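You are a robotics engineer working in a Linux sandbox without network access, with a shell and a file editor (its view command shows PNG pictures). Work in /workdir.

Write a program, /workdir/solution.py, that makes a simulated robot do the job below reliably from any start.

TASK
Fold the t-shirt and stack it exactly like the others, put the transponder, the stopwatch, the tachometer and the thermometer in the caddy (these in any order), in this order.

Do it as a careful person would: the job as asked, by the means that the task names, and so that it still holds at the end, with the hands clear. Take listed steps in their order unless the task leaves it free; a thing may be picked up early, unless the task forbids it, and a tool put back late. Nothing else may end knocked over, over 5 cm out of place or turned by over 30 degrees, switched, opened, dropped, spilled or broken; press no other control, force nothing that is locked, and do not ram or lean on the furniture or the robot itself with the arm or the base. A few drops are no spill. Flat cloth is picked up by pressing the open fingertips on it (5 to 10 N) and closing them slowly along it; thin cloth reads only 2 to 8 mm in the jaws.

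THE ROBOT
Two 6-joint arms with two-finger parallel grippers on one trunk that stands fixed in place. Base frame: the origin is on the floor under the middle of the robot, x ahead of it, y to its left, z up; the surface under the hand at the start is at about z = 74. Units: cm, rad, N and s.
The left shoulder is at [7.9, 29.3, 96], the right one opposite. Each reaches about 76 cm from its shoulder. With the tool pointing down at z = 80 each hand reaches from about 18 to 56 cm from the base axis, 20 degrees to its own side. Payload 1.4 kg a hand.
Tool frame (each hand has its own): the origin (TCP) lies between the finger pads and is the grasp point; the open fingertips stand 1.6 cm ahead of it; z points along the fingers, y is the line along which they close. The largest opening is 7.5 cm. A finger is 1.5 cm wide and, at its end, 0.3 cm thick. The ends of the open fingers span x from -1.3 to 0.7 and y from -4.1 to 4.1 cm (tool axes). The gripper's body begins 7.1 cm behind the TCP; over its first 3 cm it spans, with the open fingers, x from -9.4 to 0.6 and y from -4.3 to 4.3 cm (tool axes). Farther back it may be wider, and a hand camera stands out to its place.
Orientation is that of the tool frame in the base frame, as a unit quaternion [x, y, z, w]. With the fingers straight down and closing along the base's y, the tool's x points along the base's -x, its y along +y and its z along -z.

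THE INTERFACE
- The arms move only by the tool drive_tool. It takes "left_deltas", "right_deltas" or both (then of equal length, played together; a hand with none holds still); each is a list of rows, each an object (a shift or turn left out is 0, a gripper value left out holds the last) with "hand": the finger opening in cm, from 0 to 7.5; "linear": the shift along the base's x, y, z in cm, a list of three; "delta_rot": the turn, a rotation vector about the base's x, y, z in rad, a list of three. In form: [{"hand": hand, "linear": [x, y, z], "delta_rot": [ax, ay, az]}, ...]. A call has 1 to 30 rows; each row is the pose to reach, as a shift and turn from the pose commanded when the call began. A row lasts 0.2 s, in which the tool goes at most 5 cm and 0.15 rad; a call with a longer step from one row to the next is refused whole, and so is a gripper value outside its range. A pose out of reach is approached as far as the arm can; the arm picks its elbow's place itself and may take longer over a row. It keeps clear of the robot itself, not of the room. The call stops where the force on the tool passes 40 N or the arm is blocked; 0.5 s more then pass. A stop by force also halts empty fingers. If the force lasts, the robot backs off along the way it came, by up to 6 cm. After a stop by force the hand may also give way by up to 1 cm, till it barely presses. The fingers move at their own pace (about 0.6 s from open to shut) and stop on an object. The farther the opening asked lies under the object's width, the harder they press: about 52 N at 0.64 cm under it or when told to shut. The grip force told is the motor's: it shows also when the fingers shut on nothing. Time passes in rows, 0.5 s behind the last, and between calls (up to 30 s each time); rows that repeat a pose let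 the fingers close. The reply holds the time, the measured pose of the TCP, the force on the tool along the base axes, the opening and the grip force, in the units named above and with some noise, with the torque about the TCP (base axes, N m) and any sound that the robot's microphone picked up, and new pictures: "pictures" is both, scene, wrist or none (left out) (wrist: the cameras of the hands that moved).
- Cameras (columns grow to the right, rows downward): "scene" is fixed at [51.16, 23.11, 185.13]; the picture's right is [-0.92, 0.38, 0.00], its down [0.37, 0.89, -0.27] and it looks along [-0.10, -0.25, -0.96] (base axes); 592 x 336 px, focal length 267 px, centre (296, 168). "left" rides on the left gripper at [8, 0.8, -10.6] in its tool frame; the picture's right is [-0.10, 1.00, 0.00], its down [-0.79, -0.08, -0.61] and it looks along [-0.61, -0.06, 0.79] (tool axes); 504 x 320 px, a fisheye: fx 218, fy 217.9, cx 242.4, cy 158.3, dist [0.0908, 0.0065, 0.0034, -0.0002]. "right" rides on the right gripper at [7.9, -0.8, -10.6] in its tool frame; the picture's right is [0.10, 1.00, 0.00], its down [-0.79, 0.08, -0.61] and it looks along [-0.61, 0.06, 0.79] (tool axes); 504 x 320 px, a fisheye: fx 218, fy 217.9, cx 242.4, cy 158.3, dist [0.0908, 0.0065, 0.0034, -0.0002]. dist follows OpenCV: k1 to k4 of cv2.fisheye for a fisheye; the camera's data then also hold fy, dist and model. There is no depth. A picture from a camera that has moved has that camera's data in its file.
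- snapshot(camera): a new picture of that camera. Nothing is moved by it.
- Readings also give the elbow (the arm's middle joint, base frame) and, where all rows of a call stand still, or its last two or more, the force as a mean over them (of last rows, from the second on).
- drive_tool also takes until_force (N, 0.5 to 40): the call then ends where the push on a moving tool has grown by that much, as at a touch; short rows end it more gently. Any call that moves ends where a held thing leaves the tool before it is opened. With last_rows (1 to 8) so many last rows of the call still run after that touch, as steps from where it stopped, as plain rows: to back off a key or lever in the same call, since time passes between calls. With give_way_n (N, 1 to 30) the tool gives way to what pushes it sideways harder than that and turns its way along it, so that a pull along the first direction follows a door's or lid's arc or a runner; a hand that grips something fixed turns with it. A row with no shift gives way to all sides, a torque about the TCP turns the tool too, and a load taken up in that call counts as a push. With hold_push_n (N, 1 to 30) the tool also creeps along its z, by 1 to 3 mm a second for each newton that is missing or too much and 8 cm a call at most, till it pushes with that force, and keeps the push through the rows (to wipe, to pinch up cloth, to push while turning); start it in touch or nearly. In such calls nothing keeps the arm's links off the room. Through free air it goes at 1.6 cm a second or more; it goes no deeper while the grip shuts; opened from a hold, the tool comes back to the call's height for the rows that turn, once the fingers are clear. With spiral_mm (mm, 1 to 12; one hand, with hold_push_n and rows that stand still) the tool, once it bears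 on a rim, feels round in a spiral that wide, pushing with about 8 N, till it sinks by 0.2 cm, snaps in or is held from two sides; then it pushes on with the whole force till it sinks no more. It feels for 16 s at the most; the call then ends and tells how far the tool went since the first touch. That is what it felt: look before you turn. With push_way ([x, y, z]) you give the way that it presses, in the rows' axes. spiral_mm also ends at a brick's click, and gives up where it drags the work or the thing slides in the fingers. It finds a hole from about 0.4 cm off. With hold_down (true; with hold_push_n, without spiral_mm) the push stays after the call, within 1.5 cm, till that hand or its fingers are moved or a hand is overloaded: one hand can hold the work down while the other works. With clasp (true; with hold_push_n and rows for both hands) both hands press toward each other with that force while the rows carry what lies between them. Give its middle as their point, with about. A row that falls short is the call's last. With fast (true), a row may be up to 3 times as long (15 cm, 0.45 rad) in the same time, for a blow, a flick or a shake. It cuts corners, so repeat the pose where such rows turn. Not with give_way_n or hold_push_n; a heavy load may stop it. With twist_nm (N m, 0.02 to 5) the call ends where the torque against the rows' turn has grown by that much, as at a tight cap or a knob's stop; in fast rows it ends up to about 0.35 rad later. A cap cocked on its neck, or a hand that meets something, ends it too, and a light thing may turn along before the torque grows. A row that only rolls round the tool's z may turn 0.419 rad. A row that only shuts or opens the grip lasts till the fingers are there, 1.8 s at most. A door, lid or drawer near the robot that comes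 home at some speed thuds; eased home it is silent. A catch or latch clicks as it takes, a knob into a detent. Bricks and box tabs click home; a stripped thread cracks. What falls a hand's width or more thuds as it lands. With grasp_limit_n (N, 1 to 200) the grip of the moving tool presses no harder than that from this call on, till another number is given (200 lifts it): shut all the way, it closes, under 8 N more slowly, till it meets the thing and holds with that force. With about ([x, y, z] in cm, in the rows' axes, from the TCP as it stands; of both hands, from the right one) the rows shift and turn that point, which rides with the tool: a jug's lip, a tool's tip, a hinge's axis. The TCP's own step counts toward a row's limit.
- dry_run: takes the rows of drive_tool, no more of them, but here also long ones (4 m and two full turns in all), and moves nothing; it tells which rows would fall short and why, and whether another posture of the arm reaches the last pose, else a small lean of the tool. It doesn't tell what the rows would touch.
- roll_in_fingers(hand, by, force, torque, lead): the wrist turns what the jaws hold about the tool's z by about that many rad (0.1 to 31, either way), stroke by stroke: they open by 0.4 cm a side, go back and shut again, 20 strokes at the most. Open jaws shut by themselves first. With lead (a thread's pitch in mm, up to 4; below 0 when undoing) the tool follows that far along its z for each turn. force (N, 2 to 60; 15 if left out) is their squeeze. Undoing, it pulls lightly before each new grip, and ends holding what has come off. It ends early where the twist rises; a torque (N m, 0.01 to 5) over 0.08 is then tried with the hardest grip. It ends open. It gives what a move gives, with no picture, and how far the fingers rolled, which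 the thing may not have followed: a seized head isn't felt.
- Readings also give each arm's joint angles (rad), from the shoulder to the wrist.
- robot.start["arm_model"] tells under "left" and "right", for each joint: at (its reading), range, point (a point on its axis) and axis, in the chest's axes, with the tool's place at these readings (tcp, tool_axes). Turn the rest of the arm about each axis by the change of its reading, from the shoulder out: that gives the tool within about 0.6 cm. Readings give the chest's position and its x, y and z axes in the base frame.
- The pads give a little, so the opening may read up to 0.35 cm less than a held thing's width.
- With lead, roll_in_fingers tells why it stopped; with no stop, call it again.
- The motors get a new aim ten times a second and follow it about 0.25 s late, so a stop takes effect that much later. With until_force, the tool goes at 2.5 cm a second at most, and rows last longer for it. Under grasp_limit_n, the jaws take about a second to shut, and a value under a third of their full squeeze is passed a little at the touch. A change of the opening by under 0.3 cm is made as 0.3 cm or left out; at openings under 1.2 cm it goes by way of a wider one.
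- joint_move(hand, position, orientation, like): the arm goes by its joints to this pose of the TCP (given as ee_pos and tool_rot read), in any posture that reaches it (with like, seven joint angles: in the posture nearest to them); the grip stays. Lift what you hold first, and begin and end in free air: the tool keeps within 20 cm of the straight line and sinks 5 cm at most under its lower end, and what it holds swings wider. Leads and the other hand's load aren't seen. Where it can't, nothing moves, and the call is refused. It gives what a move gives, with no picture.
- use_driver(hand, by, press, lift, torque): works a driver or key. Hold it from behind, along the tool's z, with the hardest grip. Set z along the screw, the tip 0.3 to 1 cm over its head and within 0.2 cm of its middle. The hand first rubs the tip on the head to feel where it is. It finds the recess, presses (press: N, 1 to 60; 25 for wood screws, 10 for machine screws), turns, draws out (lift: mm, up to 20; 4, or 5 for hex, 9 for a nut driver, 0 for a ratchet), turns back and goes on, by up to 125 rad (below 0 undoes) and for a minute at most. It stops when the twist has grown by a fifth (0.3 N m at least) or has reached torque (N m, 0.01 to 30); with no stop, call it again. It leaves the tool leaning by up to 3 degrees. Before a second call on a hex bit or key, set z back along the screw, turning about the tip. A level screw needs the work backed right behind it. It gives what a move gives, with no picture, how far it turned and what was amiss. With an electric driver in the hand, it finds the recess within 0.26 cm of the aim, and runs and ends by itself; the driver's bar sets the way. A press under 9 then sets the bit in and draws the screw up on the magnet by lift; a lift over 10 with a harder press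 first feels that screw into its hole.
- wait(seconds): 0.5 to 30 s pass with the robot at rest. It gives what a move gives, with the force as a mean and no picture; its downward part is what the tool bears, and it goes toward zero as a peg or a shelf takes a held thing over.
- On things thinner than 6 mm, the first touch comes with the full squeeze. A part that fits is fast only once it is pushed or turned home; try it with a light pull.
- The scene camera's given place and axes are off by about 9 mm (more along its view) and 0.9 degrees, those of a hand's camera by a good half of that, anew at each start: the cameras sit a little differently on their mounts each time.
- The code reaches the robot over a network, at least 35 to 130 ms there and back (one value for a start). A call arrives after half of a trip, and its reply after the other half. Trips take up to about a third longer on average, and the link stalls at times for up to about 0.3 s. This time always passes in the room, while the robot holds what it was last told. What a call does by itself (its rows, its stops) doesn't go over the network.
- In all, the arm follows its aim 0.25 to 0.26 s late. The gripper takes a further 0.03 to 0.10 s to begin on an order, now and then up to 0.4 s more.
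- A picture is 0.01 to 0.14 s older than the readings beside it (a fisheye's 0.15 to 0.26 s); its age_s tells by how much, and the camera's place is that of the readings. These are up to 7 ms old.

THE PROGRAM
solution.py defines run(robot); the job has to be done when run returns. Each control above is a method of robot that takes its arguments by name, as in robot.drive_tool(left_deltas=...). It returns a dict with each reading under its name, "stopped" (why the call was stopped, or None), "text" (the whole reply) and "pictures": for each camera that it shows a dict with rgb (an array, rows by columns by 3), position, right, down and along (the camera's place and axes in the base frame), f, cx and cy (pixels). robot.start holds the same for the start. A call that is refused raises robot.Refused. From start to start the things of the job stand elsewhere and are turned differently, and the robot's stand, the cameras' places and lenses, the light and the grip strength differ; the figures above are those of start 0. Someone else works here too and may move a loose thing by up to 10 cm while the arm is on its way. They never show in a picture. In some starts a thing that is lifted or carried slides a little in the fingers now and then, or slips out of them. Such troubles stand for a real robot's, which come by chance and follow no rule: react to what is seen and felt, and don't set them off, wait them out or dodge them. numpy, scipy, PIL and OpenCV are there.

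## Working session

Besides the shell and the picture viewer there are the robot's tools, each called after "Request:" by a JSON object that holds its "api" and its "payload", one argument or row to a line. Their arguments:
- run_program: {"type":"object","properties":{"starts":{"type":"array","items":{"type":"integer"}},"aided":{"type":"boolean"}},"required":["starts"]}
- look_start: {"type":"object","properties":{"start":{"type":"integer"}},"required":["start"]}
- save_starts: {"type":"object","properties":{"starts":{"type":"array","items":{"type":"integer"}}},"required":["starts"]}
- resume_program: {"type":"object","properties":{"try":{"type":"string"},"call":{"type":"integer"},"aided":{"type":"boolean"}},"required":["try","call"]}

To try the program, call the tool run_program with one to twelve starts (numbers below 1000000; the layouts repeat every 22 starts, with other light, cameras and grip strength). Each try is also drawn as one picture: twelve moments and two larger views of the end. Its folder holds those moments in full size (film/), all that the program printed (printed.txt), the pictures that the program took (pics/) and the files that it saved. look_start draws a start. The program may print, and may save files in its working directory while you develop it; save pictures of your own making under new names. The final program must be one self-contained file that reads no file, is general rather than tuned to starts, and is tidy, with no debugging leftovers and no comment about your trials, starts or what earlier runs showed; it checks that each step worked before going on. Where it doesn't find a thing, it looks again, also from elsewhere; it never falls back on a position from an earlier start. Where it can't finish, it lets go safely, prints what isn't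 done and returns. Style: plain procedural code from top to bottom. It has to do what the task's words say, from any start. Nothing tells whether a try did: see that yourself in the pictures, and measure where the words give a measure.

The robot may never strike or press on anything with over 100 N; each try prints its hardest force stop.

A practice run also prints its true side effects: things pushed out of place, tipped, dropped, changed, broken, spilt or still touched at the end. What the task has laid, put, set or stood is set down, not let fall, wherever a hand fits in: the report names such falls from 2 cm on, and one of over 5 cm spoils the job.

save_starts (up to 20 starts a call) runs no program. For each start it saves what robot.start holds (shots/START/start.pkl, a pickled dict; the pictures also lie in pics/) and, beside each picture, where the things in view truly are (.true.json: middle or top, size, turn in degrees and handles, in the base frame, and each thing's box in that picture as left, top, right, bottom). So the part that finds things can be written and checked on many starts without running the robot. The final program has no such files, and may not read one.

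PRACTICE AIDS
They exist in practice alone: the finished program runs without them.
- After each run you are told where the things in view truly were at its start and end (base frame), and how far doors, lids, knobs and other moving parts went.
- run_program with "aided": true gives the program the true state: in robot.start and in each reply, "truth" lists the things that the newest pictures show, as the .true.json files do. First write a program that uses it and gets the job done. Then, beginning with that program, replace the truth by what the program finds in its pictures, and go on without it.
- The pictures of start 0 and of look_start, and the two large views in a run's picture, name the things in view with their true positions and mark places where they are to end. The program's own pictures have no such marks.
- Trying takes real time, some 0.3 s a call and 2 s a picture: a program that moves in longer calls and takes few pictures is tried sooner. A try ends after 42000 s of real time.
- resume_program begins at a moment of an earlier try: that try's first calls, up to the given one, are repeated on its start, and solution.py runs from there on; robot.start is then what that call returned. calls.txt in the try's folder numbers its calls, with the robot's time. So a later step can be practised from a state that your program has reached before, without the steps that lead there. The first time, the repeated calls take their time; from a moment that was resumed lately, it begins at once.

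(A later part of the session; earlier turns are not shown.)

View /workdir/v/s.png

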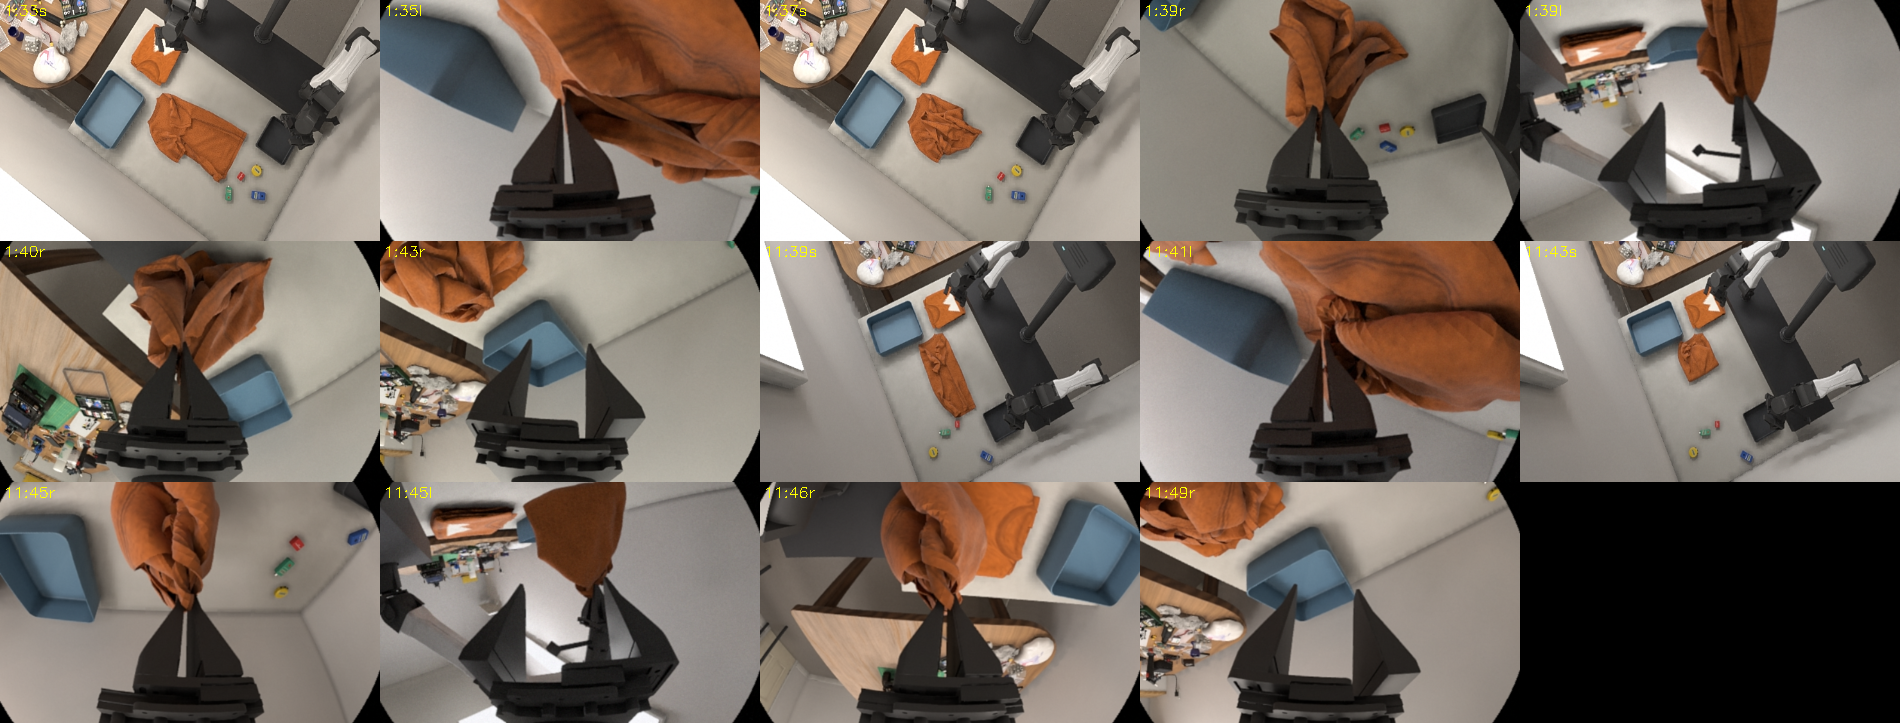

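```bash
cd /workdir && wc -l src/*.py && cat src/a_arm.py src/b_move.py
```

```text
  151 src/a_arm.py
  145 src/b_move.py
  105 src/c_cam.py
  106 src/d_cal.py
   51 src/dbg.py
   90 src/e_shape.py
  143 src/f_room.py
   91 src/g_pinch.py
  197 src/h_spread.py
  119 src/i_fold.py
    5 src/var.py
   14 src/z_run.py
 1217 total
import itertools

import numpy as np
import cv2
from scipy import ndimage, optimize, spatial
from scipy.spatial.transform import Rotation

TABLE = 74.0
SIDES = ("left", "right")
SIGN = {"left": 1.0, "right": -1.0}
OTHER = {"left": "right", "right": "left"}
UP = np.array([0.0, 0.0, 1.0])

# ---------------------------------------------------------------- arm geometry

ARM_BASE = {"left": np.array([6.0, 30.0, 96.0]), "right": np.array([6.0, -30.0, 96.0])}
UPPER_ARM, FOREARM, FOREARM_BEND, WRIST_LINK = 26.4, 25.23, 0.2402, 7.4
TOOL_OFFSET = np.array([4.39, 0.0, 16.64])
JOINT_LOW = np.array([-2.5, -1.53, 0.42, -1.535, -1.53, -2.059])
JOINT_HIGH = np.array([2.5, 2.05, 3.05, 1.535, 1.53, 2.059])
ROLL_LIMIT = 1.96


def unit(v):
    v = np.asarray(v, float)
    return v / max(np.linalg.norm(v), 1e-9)


def turn(vector):
    return cv2.Rodrigues(np.asarray(vector, float))[0]


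def arm_chain(side, q):
    """Shoulder, elbow, wrist, wrist centre and TCP, and the tool's axes, for six joint angles."""
    out = np.array([np.cos(q[0]), np.sin(q[0]), 0.0])
    across = np.array([-out[1], out[0], 0.0])
    shoulder = ARM_BASE[side] + 2.0 * out
    elbow = shoulder + UPPER_ARM * (np.sin(q[1]) * out + np.cos(q[1]) * UP)
    bend = q[1] + q[2] - FOREARM_BEND
    wrist = elbow + FOREARM * (np.sin(bend) * out + np.cos(bend) * UP)
    pitch = q[1] + q[2] + q[3]
    link = np.sin(pitch) * out + np.cos(pitch) * UP
    centre = wrist + WRIST_LINK * link
    z = np.cos(q[4]) * link + np.sin(q[4]) * across
    x, y = np.cos(pitch) * out - np.sin(pitch) * UP, np.cos(q[4]) * across - np.sin(q[4]) * link
    axes = np.array([x, y, z]).T @ turn(q[5] * UP)
    return np.array([shoulder, elbow, wrist, centre, centre + axes @ TOOL_OFFSET]), axes


def joints_for(side, position, axes):
    """Joint angles for a tool pose and their margin to the limits (below 0: out of reach)."""
    centre = position - axes @ TOOL_OFFSET - ARM_BASE[side]
    yaw = np.arctan2(centre[1], centre[0])
    out = np.array([np.cos(yaw), np.sin(yaw), 0.0])
    across = np.array([-out[1], out[0], 0.0])
    z = axes[:, 2]
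    pitch = np.arctan2(z @ out, z[2]) % (2 * np.pi)
    r = centre @ out - 2.0 - WRIST_LINK * np.sin(pitch)
    h = centre[2] - WRIST_LINK * np.cos(pitch)
    cosine = (r * r + h * h - UPPER_ARM ** 2 - FOREARM ** 2) / (2 * UPPER_ARM * FOREARM)
    bend = np.arccos(np.clip(cosine, -1, 1)) - 5 * max(cosine - 1, 0)
    lean = np.arctan2(r, h) - np.arctan2(FOREARM * np.sin(bend), UPPER_ARM + FOREARM * np.cos(bend))
    x = np.cos(pitch) * out - np.sin(pitch) * UP
    roll = np.arctan2(-axes[:, 1] @ x, axes[:, 0] @ x)
    q = np.array([yaw, lean, bend + FOREARM_BEND, pitch - lean - bend - FOREARM_BEND,
                  np.arcsin(np.clip(z @ across, -1, 1)), roll])
    return q, min((q - JOINT_LOW).min(), (JOINT_HIGH - q).min())


def tool_axes(yaw=0.0, tilt=0.0, heading=None):
    """Fingers down, turned by yaw about the vertical, then leaned by tilt toward heading."""
    heading = yaw if heading is None else heading
    lean = turn(tilt * np.array([np.sin(heading), -np.cos(heading), 0.0]))
    return lean @ turn(yaw * UP) @ np.diag([-1.0, 1.0, -1.0])


def bearing(side, point):
    return np.arctan2(point[1] - ARM_BASE[side][1], point[0] - ARM_BASE[side][0])


def wrapped(angle):
    return (angle + np.pi) % (2 * np.pi) - np.pi


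def level(angle):
    return np.array([np.cos(angle), np.sin(angle), 0.0])


def angle_of(vector):
    return np.arctan2(vector[1], vector[0])


def leaned(side, position, axes, lean):
    """The tool's axes leaned away from the shoulder and rolled into the wrist's range, and their margin."""
    axes = turn(lean * level(bearing(side, position) - np.pi / 2)) @ axes
    q, margin = joints_for(side, position, axes)
    for _ in range(3):
        if abs(q[5]) > ROLL_LIMIT + 0.02:
            axes = axes @ turn((np.sign(q[5]) * ROLL_LIMIT - q[5]) * UP)
            q, margin = joints_for(side, position, axes)
    return axes, margin


def within_reach(side, position, axes, margin=0.04):
    """The pose, with the fingers leaned only as far as the arm's reach demands."""
    position = np.asarray(position, float)
    for lean in sorted(0.12 * np.arange(-6, 19), key=abs):
        if leaned(side, position, axes, lean)[1] >= margin:
            for step in np.sign(lean) * np.array([0.06, 0.03, 0.015]) if lean else ():
                if leaned(side, position, axes, lean - step)[1] >= margin:
                    lean -= step
            return position, leaned(side, position, axes, lean)[0]
    return position, axes


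def pose_at(side, position, yaw=None, tilt=0.0):
    heading = bearing(side, position)
    return within_reach(side, position, tool_axes(heading if yaw is None else yaw, tilt, heading))


# Balls that cover a hand: x, y, z in tool axes and radius.
HAND_BALLS = np.array([[-0.3, 0, -0.6, 2.0], [-2.5, 0, -4, 3.6], [-4.4, 0, -8.5, 5.6], [-4.4, 0, -13, 4.2],
                       [3, 0, -13, 1.8], [8, 0, -11.5, 2.2]])
ALONG_ARM = np.clip(1 - np.abs(np.append(np.linspace(0, 2, 13), 3)[:, None] - np.arange(5)), 0, 1)
RADII = np.append(np.full(len(ALONG_ARM), 5.0), HAND_BALLS[:, 3])


def arm_balls(side, pose):
    """Centres of the balls that cover the arm and its hand in this pose."""
    chain = arm_chain(side, joints_for(side, *pose)[0])[0]
    return np.vstack([ALONG_ARM @ chain, pose[0] + HAND_BALLS[:, :3] @ pose[1].T])


def arm_gaps(balls):
    """The distances between the balls of one arm and those of the other."""
    return (spatial.distance.cdist(balls["left"], balls["right"]) - RADII[:, None] - RADII).ravel()


def box_gaps(boxes, points):
    """Distances of points from upright boxes (x, y, angle, half length, half width, top); below 0 inside."""
    boxes, points = np.array(list(boxes)), np.asarray(points)[:, :, None]
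    local = (points[:, 0] - boxes[:, 0] + 1j * (points[:, 1] - boxes[:, 1])) * np.exp(-1j * boxes[:, 2])
    beyond = np.array([np.abs(local.real) - boxes[:, 3], np.abs(local.imag) - boxes[:, 4], points[:, 2] - boxes[:, 5]])
    return (np.linalg.norm(np.maximum(beyond, 0), axis=0) + np.minimum(beyond.max(0), 0)).min(1)


def room_gaps(rig, balls):
    """The distances of an arm's balls from the things around, and of the hand's body from the table."""
    return np.append(box_gaps(rig["boxes"].values(), balls) - RADII, (balls[:, 2] - RADII - TABLE)[-3:] + 0.7)



# ---------------------------------------------------------------- moving

FINGERTIP = np.array([0.2, 0.0, 1.6])
ARM_CLEARANCE, ROOM_CLEARANCE = 5.0, 1.0

def measured(rig, side):
    reply = rig["reply"]
    return np.array(reply[side + "_ee_pos"], float), Rotation.from_quat(reply[side + "_tool_rot"]).as_matrix()


def opening(rig, side):
    return rig["reply"][side + "_finger_gap"]


def turn_between(a, b):
    return Rotation.from_matrix(b @ a.T).as_rotvec()


def leg(start, goals, step):
    """Poses that take the hands together along straight lines, at most step cm at a time."""
    ends = {s: (joints_for(s, *start[s])[0], joints_for(s, *goals[s])[0]) for s in goals}
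    track = [goals]
    for _ in range(4):
        worst = max(max(np.linalg.norm(b[s][0] - a[s][0]) / step, np.linalg.norm(turn_between(a[s][1], b[s][1])) / 0.145)
                    for a, b in zip([start] + track, track) for s in goals)
        if worst <= 1 or len(track) > 40:
            break
        count = min(int(np.ceil(len(track) * worst)), 2 * len(track) + 30)
        track = [{s: within_reach(s, start[s][0] + t * (goals[s][0] - start[s][0]), arm_chain(s, a + t * (b - a))[1], 0.02)
                  for s, (a, b) in ends.items()} for t in np.arange(1, count) / count] + [goals]
    return track


def rows_to(rig, start, poses, split=True):
    """The rows of one short step, with the hands leaned aside where the arms would meet or a joint would end."""
    if (arm_gaps({s: arm_balls(s, pose) for s, pose in {**rig["aim"], **poses}.items()}).min() < 3.9
            or min(joints_for(s, *poses[s])[1] for s in poses) < 0.01):
        poses = arranged(rig, {s: (fingertip(poses[s]), poses[s][1]) for s in poses}, start)[0]
    moves = {s: (poses[s][0] - start[s][0], turn_between(start[s][1], poses[s][1])) for s in poses}
    count = int(max(max(np.linalg.norm(shift) / 4.95, np.linalg.norm(spin) / 0.148) for shift, spin in moves.values())) + 1
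    rows = [start]
    for t in np.arange(1, count + 1) / count:
        row = {s: (start[s][0] + t * shift, turn(t * spin) @ start[s][1]) for s, (shift, spin) in moves.items()}
        rows += rows_to(rig, rows[-1], row, False) if split and t < 1 else [row]
    return rows[1:]


def stage(poses=None, hands=None, step=4.8, hold=0):
    """One part of a motion: poses to go to, finger openings, cm a row, and rows of rest behind it."""
    return poses or {}, hands or {}, step, hold


def drive(rig, *stages, **options):
    """Plays the stages one after the other. False if the robot stopped or fell short."""
    now = {s: rig["aim"][s] for s in SIDES if any(s in part[0] or s in part[1] for part in stages)}
    rows = []
    for poses, hands, step, hold in stages:
        for goals in leg(now, poses, step) if poses else []:
            rows += [(row, hands) for row in rows_to(rig, now, {**now, **goals})]
            now = rows[-1][0]
        rows += [(now, hands)] * (hold + (not poses))
    for first in range(0, len(rows), 30):
        batch, deltas = rows[first:first + 30], {}
        for s in now:
            position, axes = rig["aim"][s]
            deltas[s + "_deltas"] = [dict({"hand": float(hands[s])} if s in hands else {},
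                                          linear=(poses[s][0] - position).tolist(),
                                          delta_rot=turn_between(axes, poses[s][1]).tolist())
                                     for poses, hands in batch]
        rig["reply"] = reply = rig["robot"].drive_tool(**deltas, **options)
        if reply["stopped"] or "out of reach" in reply["text"]:
            rig["aim"].update({s: measured(rig, s) for s in now})
            rig["aim unsure"] = True
            return False
        rig["aim"].update(batch[-1][0])
    return True


def shifted(rig, sides, shift):
    """The commanded poses of these hands, shifted."""
    return {s: within_reach(s, rig["aim"][s][0] + shift, rig["aim"][s][1]) for s in sides}



def tip_pose(point, axes):
    """The pose that puts the fingertips on this point."""
    return np.asarray(point, float) - axes @ FINGERTIP, axes


def fingertip(pose):
    return pose[0] + pose[1] @ FINGERTIP


def yaw_of(axes):
    return angle_of(axes[:, 1]) - np.pi / 2


def arranged(rig, wishes, seeds=None, even=0.0):
    """Poses with the fingertips on the wished points, turned as near to the wished axes as reach and room allow.

    With even, both fingertips of a hand are kept at one height. Also gives what the compromise costs."""
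    seeds = seeds or {s: within_reach(s, *tip_pose(*wish)) for s, wish in wishes.items()}
    balls = {s: arm_balls(s, rig["aim"][s]) for s in SIDES}

    def poses_at(x):
        return {s: tip_pose(wishes[s][0], turn(spin) @ seeds[s][1]) for s, spin in zip(wishes, x.reshape(-1, 3))}

    def strain(x):
        parts = [0.15 * x]
        for s, pose in poses_at(x).items():
            balls[s], off = arm_balls(s, pose), pose[1] - wishes[s][1]
            q = joints_for(s, *pose)[0]
            parts += [off[:, 1], off[:, 2], 15 * (q - np.clip(q, JOINT_LOW + 0.11, JOINT_HIGH - 0.11)),
                      [even * off[2, 1]], 1.5 * np.maximum(ROOM_CLEARANCE - room_gaps(rig, balls[s]), 0)]
        return np.concatenate(parts + [1.5 * np.maximum(ARM_CLEARANCE - arm_gaps(balls), 0)])

    best = optimize.least_squares(strain, np.full(3 * len(wishes), 0.05), ftol=0.003, max_nfev=25)
    return poses_at(best.x), best.cost


def glide(rig, path, step=4.0):
    """Takes the fingertips through wished points and axes. False if the robot stopped or fell short."""
    poses, stages = rig["aim"], []
    for wishes in path:
        poses = arranged(rig, wishes, poses)[0]
        stages.append(stage(poses, step=step))
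    return drive(rig, *stages)


def free_way(rig, goals, hands=None, hold=0):
    """Stages that take empty hands to these poses: together if they keep clear so, else one after the other."""
    def clearance(order):
        now, gaps = dict(rig["aim"]), [ARM_CLEARANCE - 0.7]
        for part in order:
            for row in leg(now, part, 4.8):
                now = {**now, **row}
                gaps.append(arm_gaps({s: arm_balls(s, now[s]) for s in SIDES}).min())
        return min(gaps)

    order = [goals]
    if len(goals) > 1 and clearance(order) < ARM_CLEARANCE - 0.7:
        order = max([order] + [[{s: goals[s]}, {OTHER[s]: goals[OTHER[s]]}] for s in SIDES], key=clearance)
    return [stage(part, hands) for part in order[:-1]] + [stage(order[-1], hands, hold=hold)]
```

```bash
cd /workdir && cat src/g_pinch.py src/h_spread.py
```

```text
# ---------------------------------------------------------------- pinching cloth

CLOTH_IN_JAWS = 0.08
BITE, PINCH_GAP = 2.8, 4.8


def edge_spot(mask, target, inward=None, bite=BITE):
    """The point a bite inside the cloth's edge where that is nearest to target, and the way inward there."""
    outline = outline_of(mask)
    point = outline[np.linalg.norm(outline - target[:2], axis=1).argmin()]
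    way = unit(PLAN[mask & (np.linalg.norm(PLAN - point, axis=2) < 5)].mean(0) - point)
    return at_height(point + bite * way, TABLE), angle_of(way) if inward is None else inward


def held(point, yaw, travel=0.0, lead=0.0):
    """A wish for fingertips at the point, with the hand leaning ahead of them along the direction of travel."""
    return np.asarray(point, float), tool_axes(yaw, lead, travel + np.pi)


def plan_pinch(rig, spots, turns, gap=PINCH_GAP):
    """Axes for pinching each hand's spot that leave its wrist room for the turn to come, and their cost."""
    def yaws(side):
        point, inward = spots[side]
        rolls = wrapped(inward + np.array([0.5, -0.5]) * np.pi - bearing(side, point))
        return [(max(abs(roll) - 1.7, 0) ** 2 + 0.5 * max(abs(roll + turns.get(side, 0)) - 1.7, 0) ** 2
                 + 0.03 * roll ** 2, roll + bearing(side, point)) for roll in rolls]

    best = (None, np.inf)
    for choice in sorted(itertools.product(*map(yaws, spots)), key=lambda choice: sum(c[0] for c in choice)):
        strain = sum(c[0] for c in choice)
        if strain + 0.15 < best[1]:
            poses, cost = arranged(rig, {s: held(spots[s][0] - gap / 2 * level(spots[s][1]), c[1])
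                                         for s, c in zip(spots, choice)}, even=7)
            best = min(best, ({s: poses[s][1] for s in spots}, strain + cost), key=lambda plan: plan[1])
    return best


def holding(rig):
    return [s for s in SIDES if s in rig["shut on cloth"] and opening(rig, s) > CLOTH_IN_JAWS]


def let_go(rig, sides=SIDES, onward=(0, 0, 0)):
    """Opens the fingers and draws them back and up, off the cloth."""
    rig["shut on cloth"] -= set(sides)
    back = {s: within_reach(s, rig["aim"][s][0] - 3 * rig["aim"][s][1][:, 2] + UP + onward, rig["aim"][s][1])
            for s in sides}
    drive(rig, stage(hands={s: 3.5 for s in sides}), stage(back, {s: 5 for s in sides}),
          stage({s: within_reach(s, position + 9 * UP, axes) for s, (position, axes) in back.items()}))


def pinch(rig, spots, plan, gap=PINCH_GAP):
    """Presses one fingertip on each spot and draws the other toward it from outside. True if all hands hold cloth."""
    def at(sides, height, width, deeper):
        poses = {}
        for s in sides:
            (point, inward), closing = spots[s], plan[s][:, 1] * [1, 1, 0]
            point = point + deeper * level(inward) - closing * np.sign(closing @ level(inward)) * width / 2
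            poses[s] = within_reach(s, *tip_pose(point + height * UP, plan[s]))
        return poses

    note("PINCH", {s: (spots[s][0][:2], round(spots[s][1], 2), plan[s][:, 2].round(2).tolist(), round(yaw_of(plan[s]), 2)) for s in spots})
    sides = list(spots)
    approach = free_way(rig, at(sides, 11, gap, 0), {s: gap for s in sides})
    for deeper in (0, 1.3):
        press = 1.5 + 0.5 * deeper
        if not drive(rig, *approach, stage(at(sides, 3.5, gap, deeper), {s: gap for s in sides}, step=3.8),
                     stage(at(sides, -press, gap, deeper), step=1.3, hold=1),
                     *[stage(at(sides, -press, width, deeper), {s: width for s in sides})
                       for width in np.linspace(gap, 0, int(gap / 1.2) + 1)[1:]], stage(hands={s: 0 for s in sides})):
            break
        rig["shut on cloth"] |= set(sides)
        sides, approach = [s for s in spots if s not in holding(rig)], []
        if not sides:
            return True
    let_go(rig, list(spots))
    return False


def put_down(rig):
    """After a slip or a stop: sets down in the free space whatever the hands still hold, and lets go."""
    sides = holding(rig)
    if len(sides) == 1:
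        let_go(rig, [OTHER[sides[0]]])
        drive(rig, stage({OTHER[sides[0]]: parked(rig, OTHER[sides[0]])}))
    if sides:
        places = {s: [46, rig["middle"] + 10 * SIGN[s] * (len(sides) - 1)] for s in sides}
        glide(rig, [{s: held(at_height(places[s], z), bearing(s, places[s])) for s in sides}
                    for z in (max(rig["aim"][sides[0]][0][2], TABLE + 25), TABLE + 5)], 4.8)
    let_go(rig, sides or SIDES)


# ---------------------------------------------------------------- spreading the shirt

HANG_Z = 135.0
CHEST_X = 44.5
# Where a side of the flat shirt is gripped, and outside points that lie nearest to those places.
SIDE_GRIPS = np.array([[13.9, 2.0], [21.0, 36.2]])
SIDE_TARGETS = np.array([[23.0, -7.0], [25.0, 42.5]])


def watch_pose(rig, side):
    return pose_at(side, [33, rig["middle"] + 23 * SIGN[side], 98], -0.7 * SIGN[side], 0.9)


def hanging_length(picture, top):
    """How far the cloth in a hand's picture hangs down below the point top."""
    mask = morph(colour_mask(cv2.blur(balanced(picture), (3, 3)), "cloth"), cv2.MORPH_OPEN, 1)
    eye, forward, lengths = picture["position"], unit((top - picture["position"]) * [1, 1, 0]), [25]
    for patch in patches(mask, 60):
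        d = rays(picture, pixels_of(patch))
        points = eye + d * ((top - eye) @ forward / np.maximum(d @ forward, 0.01))[:, None]
        if np.median(np.linalg.norm(points[:, :2] - top[:2], axis=1)) < 11:
            lengths.append(top[2] - points[:, 2].min())
    return min(max(lengths), 54)


def sharpest_corner(rig, mask, rank):
    """A place where the cloth's edge juts out; far ones come first, since they hung free when it was laid."""
    outline = outline_of(mask)
    fullness = cv2.filter2D(mask.astype(np.float32), -1, disc(5 / CELL) / disc(5 / CELL).sum())
    score = (0.004 * outline[:, 0] + 0.01 * np.minimum(np.linalg.norm(outline - PLAN[mask].mean(0), axis=1), 14)
             - np.maximum(value_at(fullness, outline), 0.25)
             - 0.1 * np.maximum(4 - box_gaps(rig["boxes"].values(), [at_height(p, TABLE) for p in outline]), 0))
    for _ in range(rank):
        score[np.linalg.norm(outline - outline[score.argmax()], axis=1) < 7] -= 1
    return outline[score.argmax()]


def pick_up_corner(rig, mask, rank):
    """One hand takes a corner of the heap. Gives that hand, or None."""
    spot = edge_spot(mask, sharpest_corner(rig, mask, rank), bite=3.2)
    plans = {s: plan_pinch(rig, {s: spot}, {}) for s in SIDES}
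    side = min(SIDES, key=lambda s: plans[s][1])
    return side if pinch(rig, {side: spot}, plans[side][0], 5.5) else None


def take_far_end(rig, holder):
    """The holder hangs the shirt up and trails its end over the table, where the other hand takes it.

    Gives the length of cloth between the hands, or None."""
    taker = OTHER[holder]
    top, away = np.array([47, rig["middle"] + 7 * SIGN[taker], HANG_Z]), np.array([0, SIGN[holder], 0])
    rising = at_height((rig["aim"][holder][0] * 2 + top) / 3, max(rig["aim"][holder][0][2], TABLE + 26))
    drive(rig, stage({holder: pose_at(holder, rising), taker: parked(rig, taker)}),
          stage({holder: pose_at(holder, top), taker: watch_pose(rig, taker)}, {taker: 7}, hold=2))
    if holding(rig) != [holder]:
        return None
    length = hanging_length(take_picture(rig, taker), fingertip(measured(rig, holder)))
    note("LENGTH", round(length, 1), brief())
    end = at_height(top + 30 * away, TABLE + max(length - 19, 8))
    drive(rig, stage({holder: pose_at(holder, at_height(top + away, TABLE + length + 2))}),
          stage({holder: pose_at(holder, end, -0.8 * SIGN[holder])}, step=4))
    mask = shirt_mask(rig, take_picture(rig, "scene"))[0]
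    if mask is None or holding(rig) != [holder]:
        return None
    spots = {taker: edge_spot(mask, end - 200 * away, bite=3.2)}
    return length - 2.5 if pinch(rig, spots, plan_pinch(rig, spots, {})[0], 5.5) else None


def lay_out(rig, ends, drops, travel, yaws, final_yaws, run):
    """The path on which the hanging shirt is trailed onto the table, till the fingertips are at their ends."""
    path = []
    for share, extra, lead in ((1, (run, 3), 0), (1, (-4, -4), 0), (0.5, (-1, 0), 0.2), (0, (5, 5.5), 0.4),
                               (0, (0, 1.3), 0.5)):
        path.append({})
        for s in SIDES:
            point = (at_height(ends[s], TABLE + share * drops[s] + extra[1])
                     - (share * drops[s] + extra[0]) * level(travel))
            point[0] = np.clip(point[0], 22, 73)
            path[-1][s] = held(point, yaws[s] if share else final_yaws[s], travel, lead)
    return path


def open_up(rig, holder):
    """From a hold in one hand: takes the shirt by two far ends, pulls it open and lays it down."""
    for last in (False, False, True):
        span = take_far_end(rig, holder)
        if span is None:
            return put_down(rig)
        taker = OTHER[holder]
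        lifted = {taker: held([47, rig["middle"] + (span - 25) * SIGN[taker], TABLE + 32], -SIGN[taker]),
                  holder: held([47, rig["middle"] + 21 * SIGN[holder], TABLE + 32], -SIGN[holder])}
        if span > 43 or last:
            break
        glide(rig, [lifted], 4.8)
        let_go(rig, [holder], [0, 6 * SIGN[holder], 0])
        holder = taker
    yaws = {s: -1.2 * SIGN[s] for s in SIDES}
    paths = [lay_out(rig, {s: [26, rig["middle"] + SIGN[s] * width / 2] for s in SIDES}, {s: 32 for s in SIDES},
                     np.pi, yaws, yaws, 9) for width in (span, min(span, 43))]
    if glide(rig, [lifted] + paths[0][:3] + paths[1][3:], 4.4):
        return let_go(rig)
    return put_down(rig)


def clearances(rig, frame):
    """How far each point round the flat shirt is from the things beside it."""
    points = np.pad(placed(frame, SHIRT_RIM[0][::3]), ((0, 0), (0, 1)), constant_values=TABLE - 9)
    return box_gaps([box for name, box in rig["boxes"].items() if name != "plate"], points)


def roles(frame):
    """For a shirt that lies sideways: the hand at its hem, the hand at its collar, and the sign of its near side."""
    return ("left", "right", 1) if np.cos(frame[2]) < 0 else ("right", "left", -1)


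def awkwardness(rig, frame):
    """How badly a flat shirt lies for being folded: too close to other things, or too far to reach."""
    hem_hand, collar_hand, near = roles(frame)
    reaches = ((collar_hand, (7.5, 2.5), 56), (hem_hand, (-7.5, 42.5), 66), (hem_hand, (8, 42), 55),
               (collar_hand, (-21, 36), 60), (hem_hand, (-14, 2), 57))
    return (sum(max(np.linalg.norm(placed(frame, [near * u, v]) - ARM_BASE[s][:2]) - easy, 0) ** 2
                for s, (u, v), easy in reaches) / 10 + (np.maximum(2.5 - clearances(rig, frame), 0) ** 2).sum() / 4
            + 40 * np.sin(frame[2]) ** 2 + max(23 - placed(frame, SIDE_GRIPS * [near, 1])[:, 0].min(), 0) ** 2)


def best_place(rig, facing):
    """The frame, about this angle, in which the flat shirt lies best."""
    frames = [np.append([CHEST_X, rig["middle"] + y] - placed([0, 0, angle], [0, 36]) * [1, 0.65], angle)
              for y in np.arange(-9, 9.1, 0.75) for angle in facing + np.arange(-0.24, 0.25, 0.06)]
    return min(frames, key=lambda frame: awkwardness(rig, frame))


def lay_by_side(rig, mask, frame, face_up):
    """Takes a hem corner and the sleeve above it, and lays the shirt down sideways with its front below."""
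    options = []
    for side, goal in itertools.product((1, -1), rig["places"]):
        hands, mirror = roles(goal)[:2], np.array([side, 1])
        spots = {s: edge_spot(mask, target) for s, target in zip(hands, placed(frame, SIDE_TARGETS * mirror))}
        points = np.array([spots[s][0][:2] for s in hands])
        laid_side = -side if face_up else side
        ends = placed(goal, SIDE_GRIPS * [laid_side, 1])
        twist = wrapped(angle_of(ends[1] - ends[0]) - angle_of(points[1] - points[0]))
        doubt = np.linalg.norm(points - placed(frame, SIDE_GRIPS * mirror), axis=1).sum()
        options.append((0.2 * doubt + 0.2 * twist ** 2 + 0.05 * awkwardness(rig, goal) + 9 * max(abs(twist) - 2.1, 0),
                        spots, dict(zip(hands, ends)), twist, goal[2] + np.pi * (laid_side < 0)))
    options = sorted(options, key=lambda option: option[0])[:2]
    plans = [plan_pinch(rig, option[1], {s: option[3] for s in SIDES}) for option in options]
    note("SIDE OPTIONS", [(round(o[0], 2), round(o[3], 2), round(o[4], 2), round(p[1], 2)) for o, p in zip(options, plans)])
    (_, spots, ends, twist, travel), (plan, _) = min(zip(options, plans), key=lambda both: both[0][0] + both[1][1])
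    if not pinch(rig, spots, plan):
        return None
    slack = {s: (yaw_of(plan[s]) + twist - travel) % np.pi - np.pi / 2 for s in SIDES}
    yaws = {s: yaw_of(plan[s]) + twist - slack[s] for s in SIDES}
    drops = dict(zip(spots, (DROP, DROP + RISE)))
    path = lay_out(rig, ends, drops, travel, yaws, {s: yaws[s] + slack[s] * (1 - 2 * face_up) for s in SIDES}, 5)
    middle = (spots["left"][0] + spots["right"][0]) / 2
    lift = []
    for share, height in ((0, 0.15), (0.35, 0.45), (0.7, 0.75), (1, 1.03)):
        centre = middle + share * (np.array([CHEST_X, (ends["left"][1] + ends["right"][1]) / 2, TABLE]) - middle)
        lift.append({s: held(centre + turn(share * twist * UP) @ (spots[s][0] - middle) + height * drops[s] * UP,
                             yaw_of(plan[s]) + share * (twist - slack[s])) for s in SIDES})
    if glide(rig, lift + path, 4.4):
        return let_go(rig)
    return put_down(rig)


def lies_flat(rig, mask, frame):
    """Whether the body and the shoulders lie spread, and where they can be folded."""
    body = covered(placed(frame, np.column_stack([np.clip(SHIRT[:, 0], -14, 14), SHIRT[:, 1]])))
    whole = covered(placed(frame, SHIRT))
    missing = [area_of(morph(part, cv2.MORPH_ERODE, 1.3 / CELL) & ~mask) for part in (body, whole)]
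    note("FLAT missing", missing, "outside", area_of(mask & ~morph(whole, cv2.MORPH_DILATE, 1.5 / CELL)), "awkward", round(awkwardness(rig, frame), 1))
    return (missing[0] < 10 and missing[1] < 70 and area_of(mask & ~morph(whole, cv2.MORPH_DILATE, 1.5 / CELL)) < 25
            and awkwardness(rig, frame) < min(awkwardness(rig, place) for place in rig["places"]) + 25)


def spread_shirt(rig):
    """Works on the shirt till it lies flat and face down. Gives its mask and frame."""
    rig["places"], misses = [best_place(rig, facing) for facing in (0, np.pi)], 0
    note("PLACES", [(p.round(2).tolist(), round(awkwardness(rig, p), 1), round(clearances(rig, p).min(), 1)) for p in rig["places"]])
    for _ in range(14):
        mask, white = look_at_shirt(rig)
        frame, agreement = match_shirt(mask)
        face_up = area_of(white & (np.linalg.norm(PLAN - placed(frame, PRINT_MIDDLE), axis=2) < 9)) > 8
        note_match(frame, agreement, mask, white, face_up)
        if agreement.mean() < 0.3 or area_of(mask) < 850:
            holder = pick_up_corner(rig, mask, misses % 3)
            misses += holder is None
            if holder:
                open_up(rig, holder)
        elif face_up or not lies_flat(rig, mask, frame):
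            lay_by_side(rig, mask, frame, face_up)
        else:
            return mask, frame
    raise GivenUp("the shirt could not be spread flat")
```

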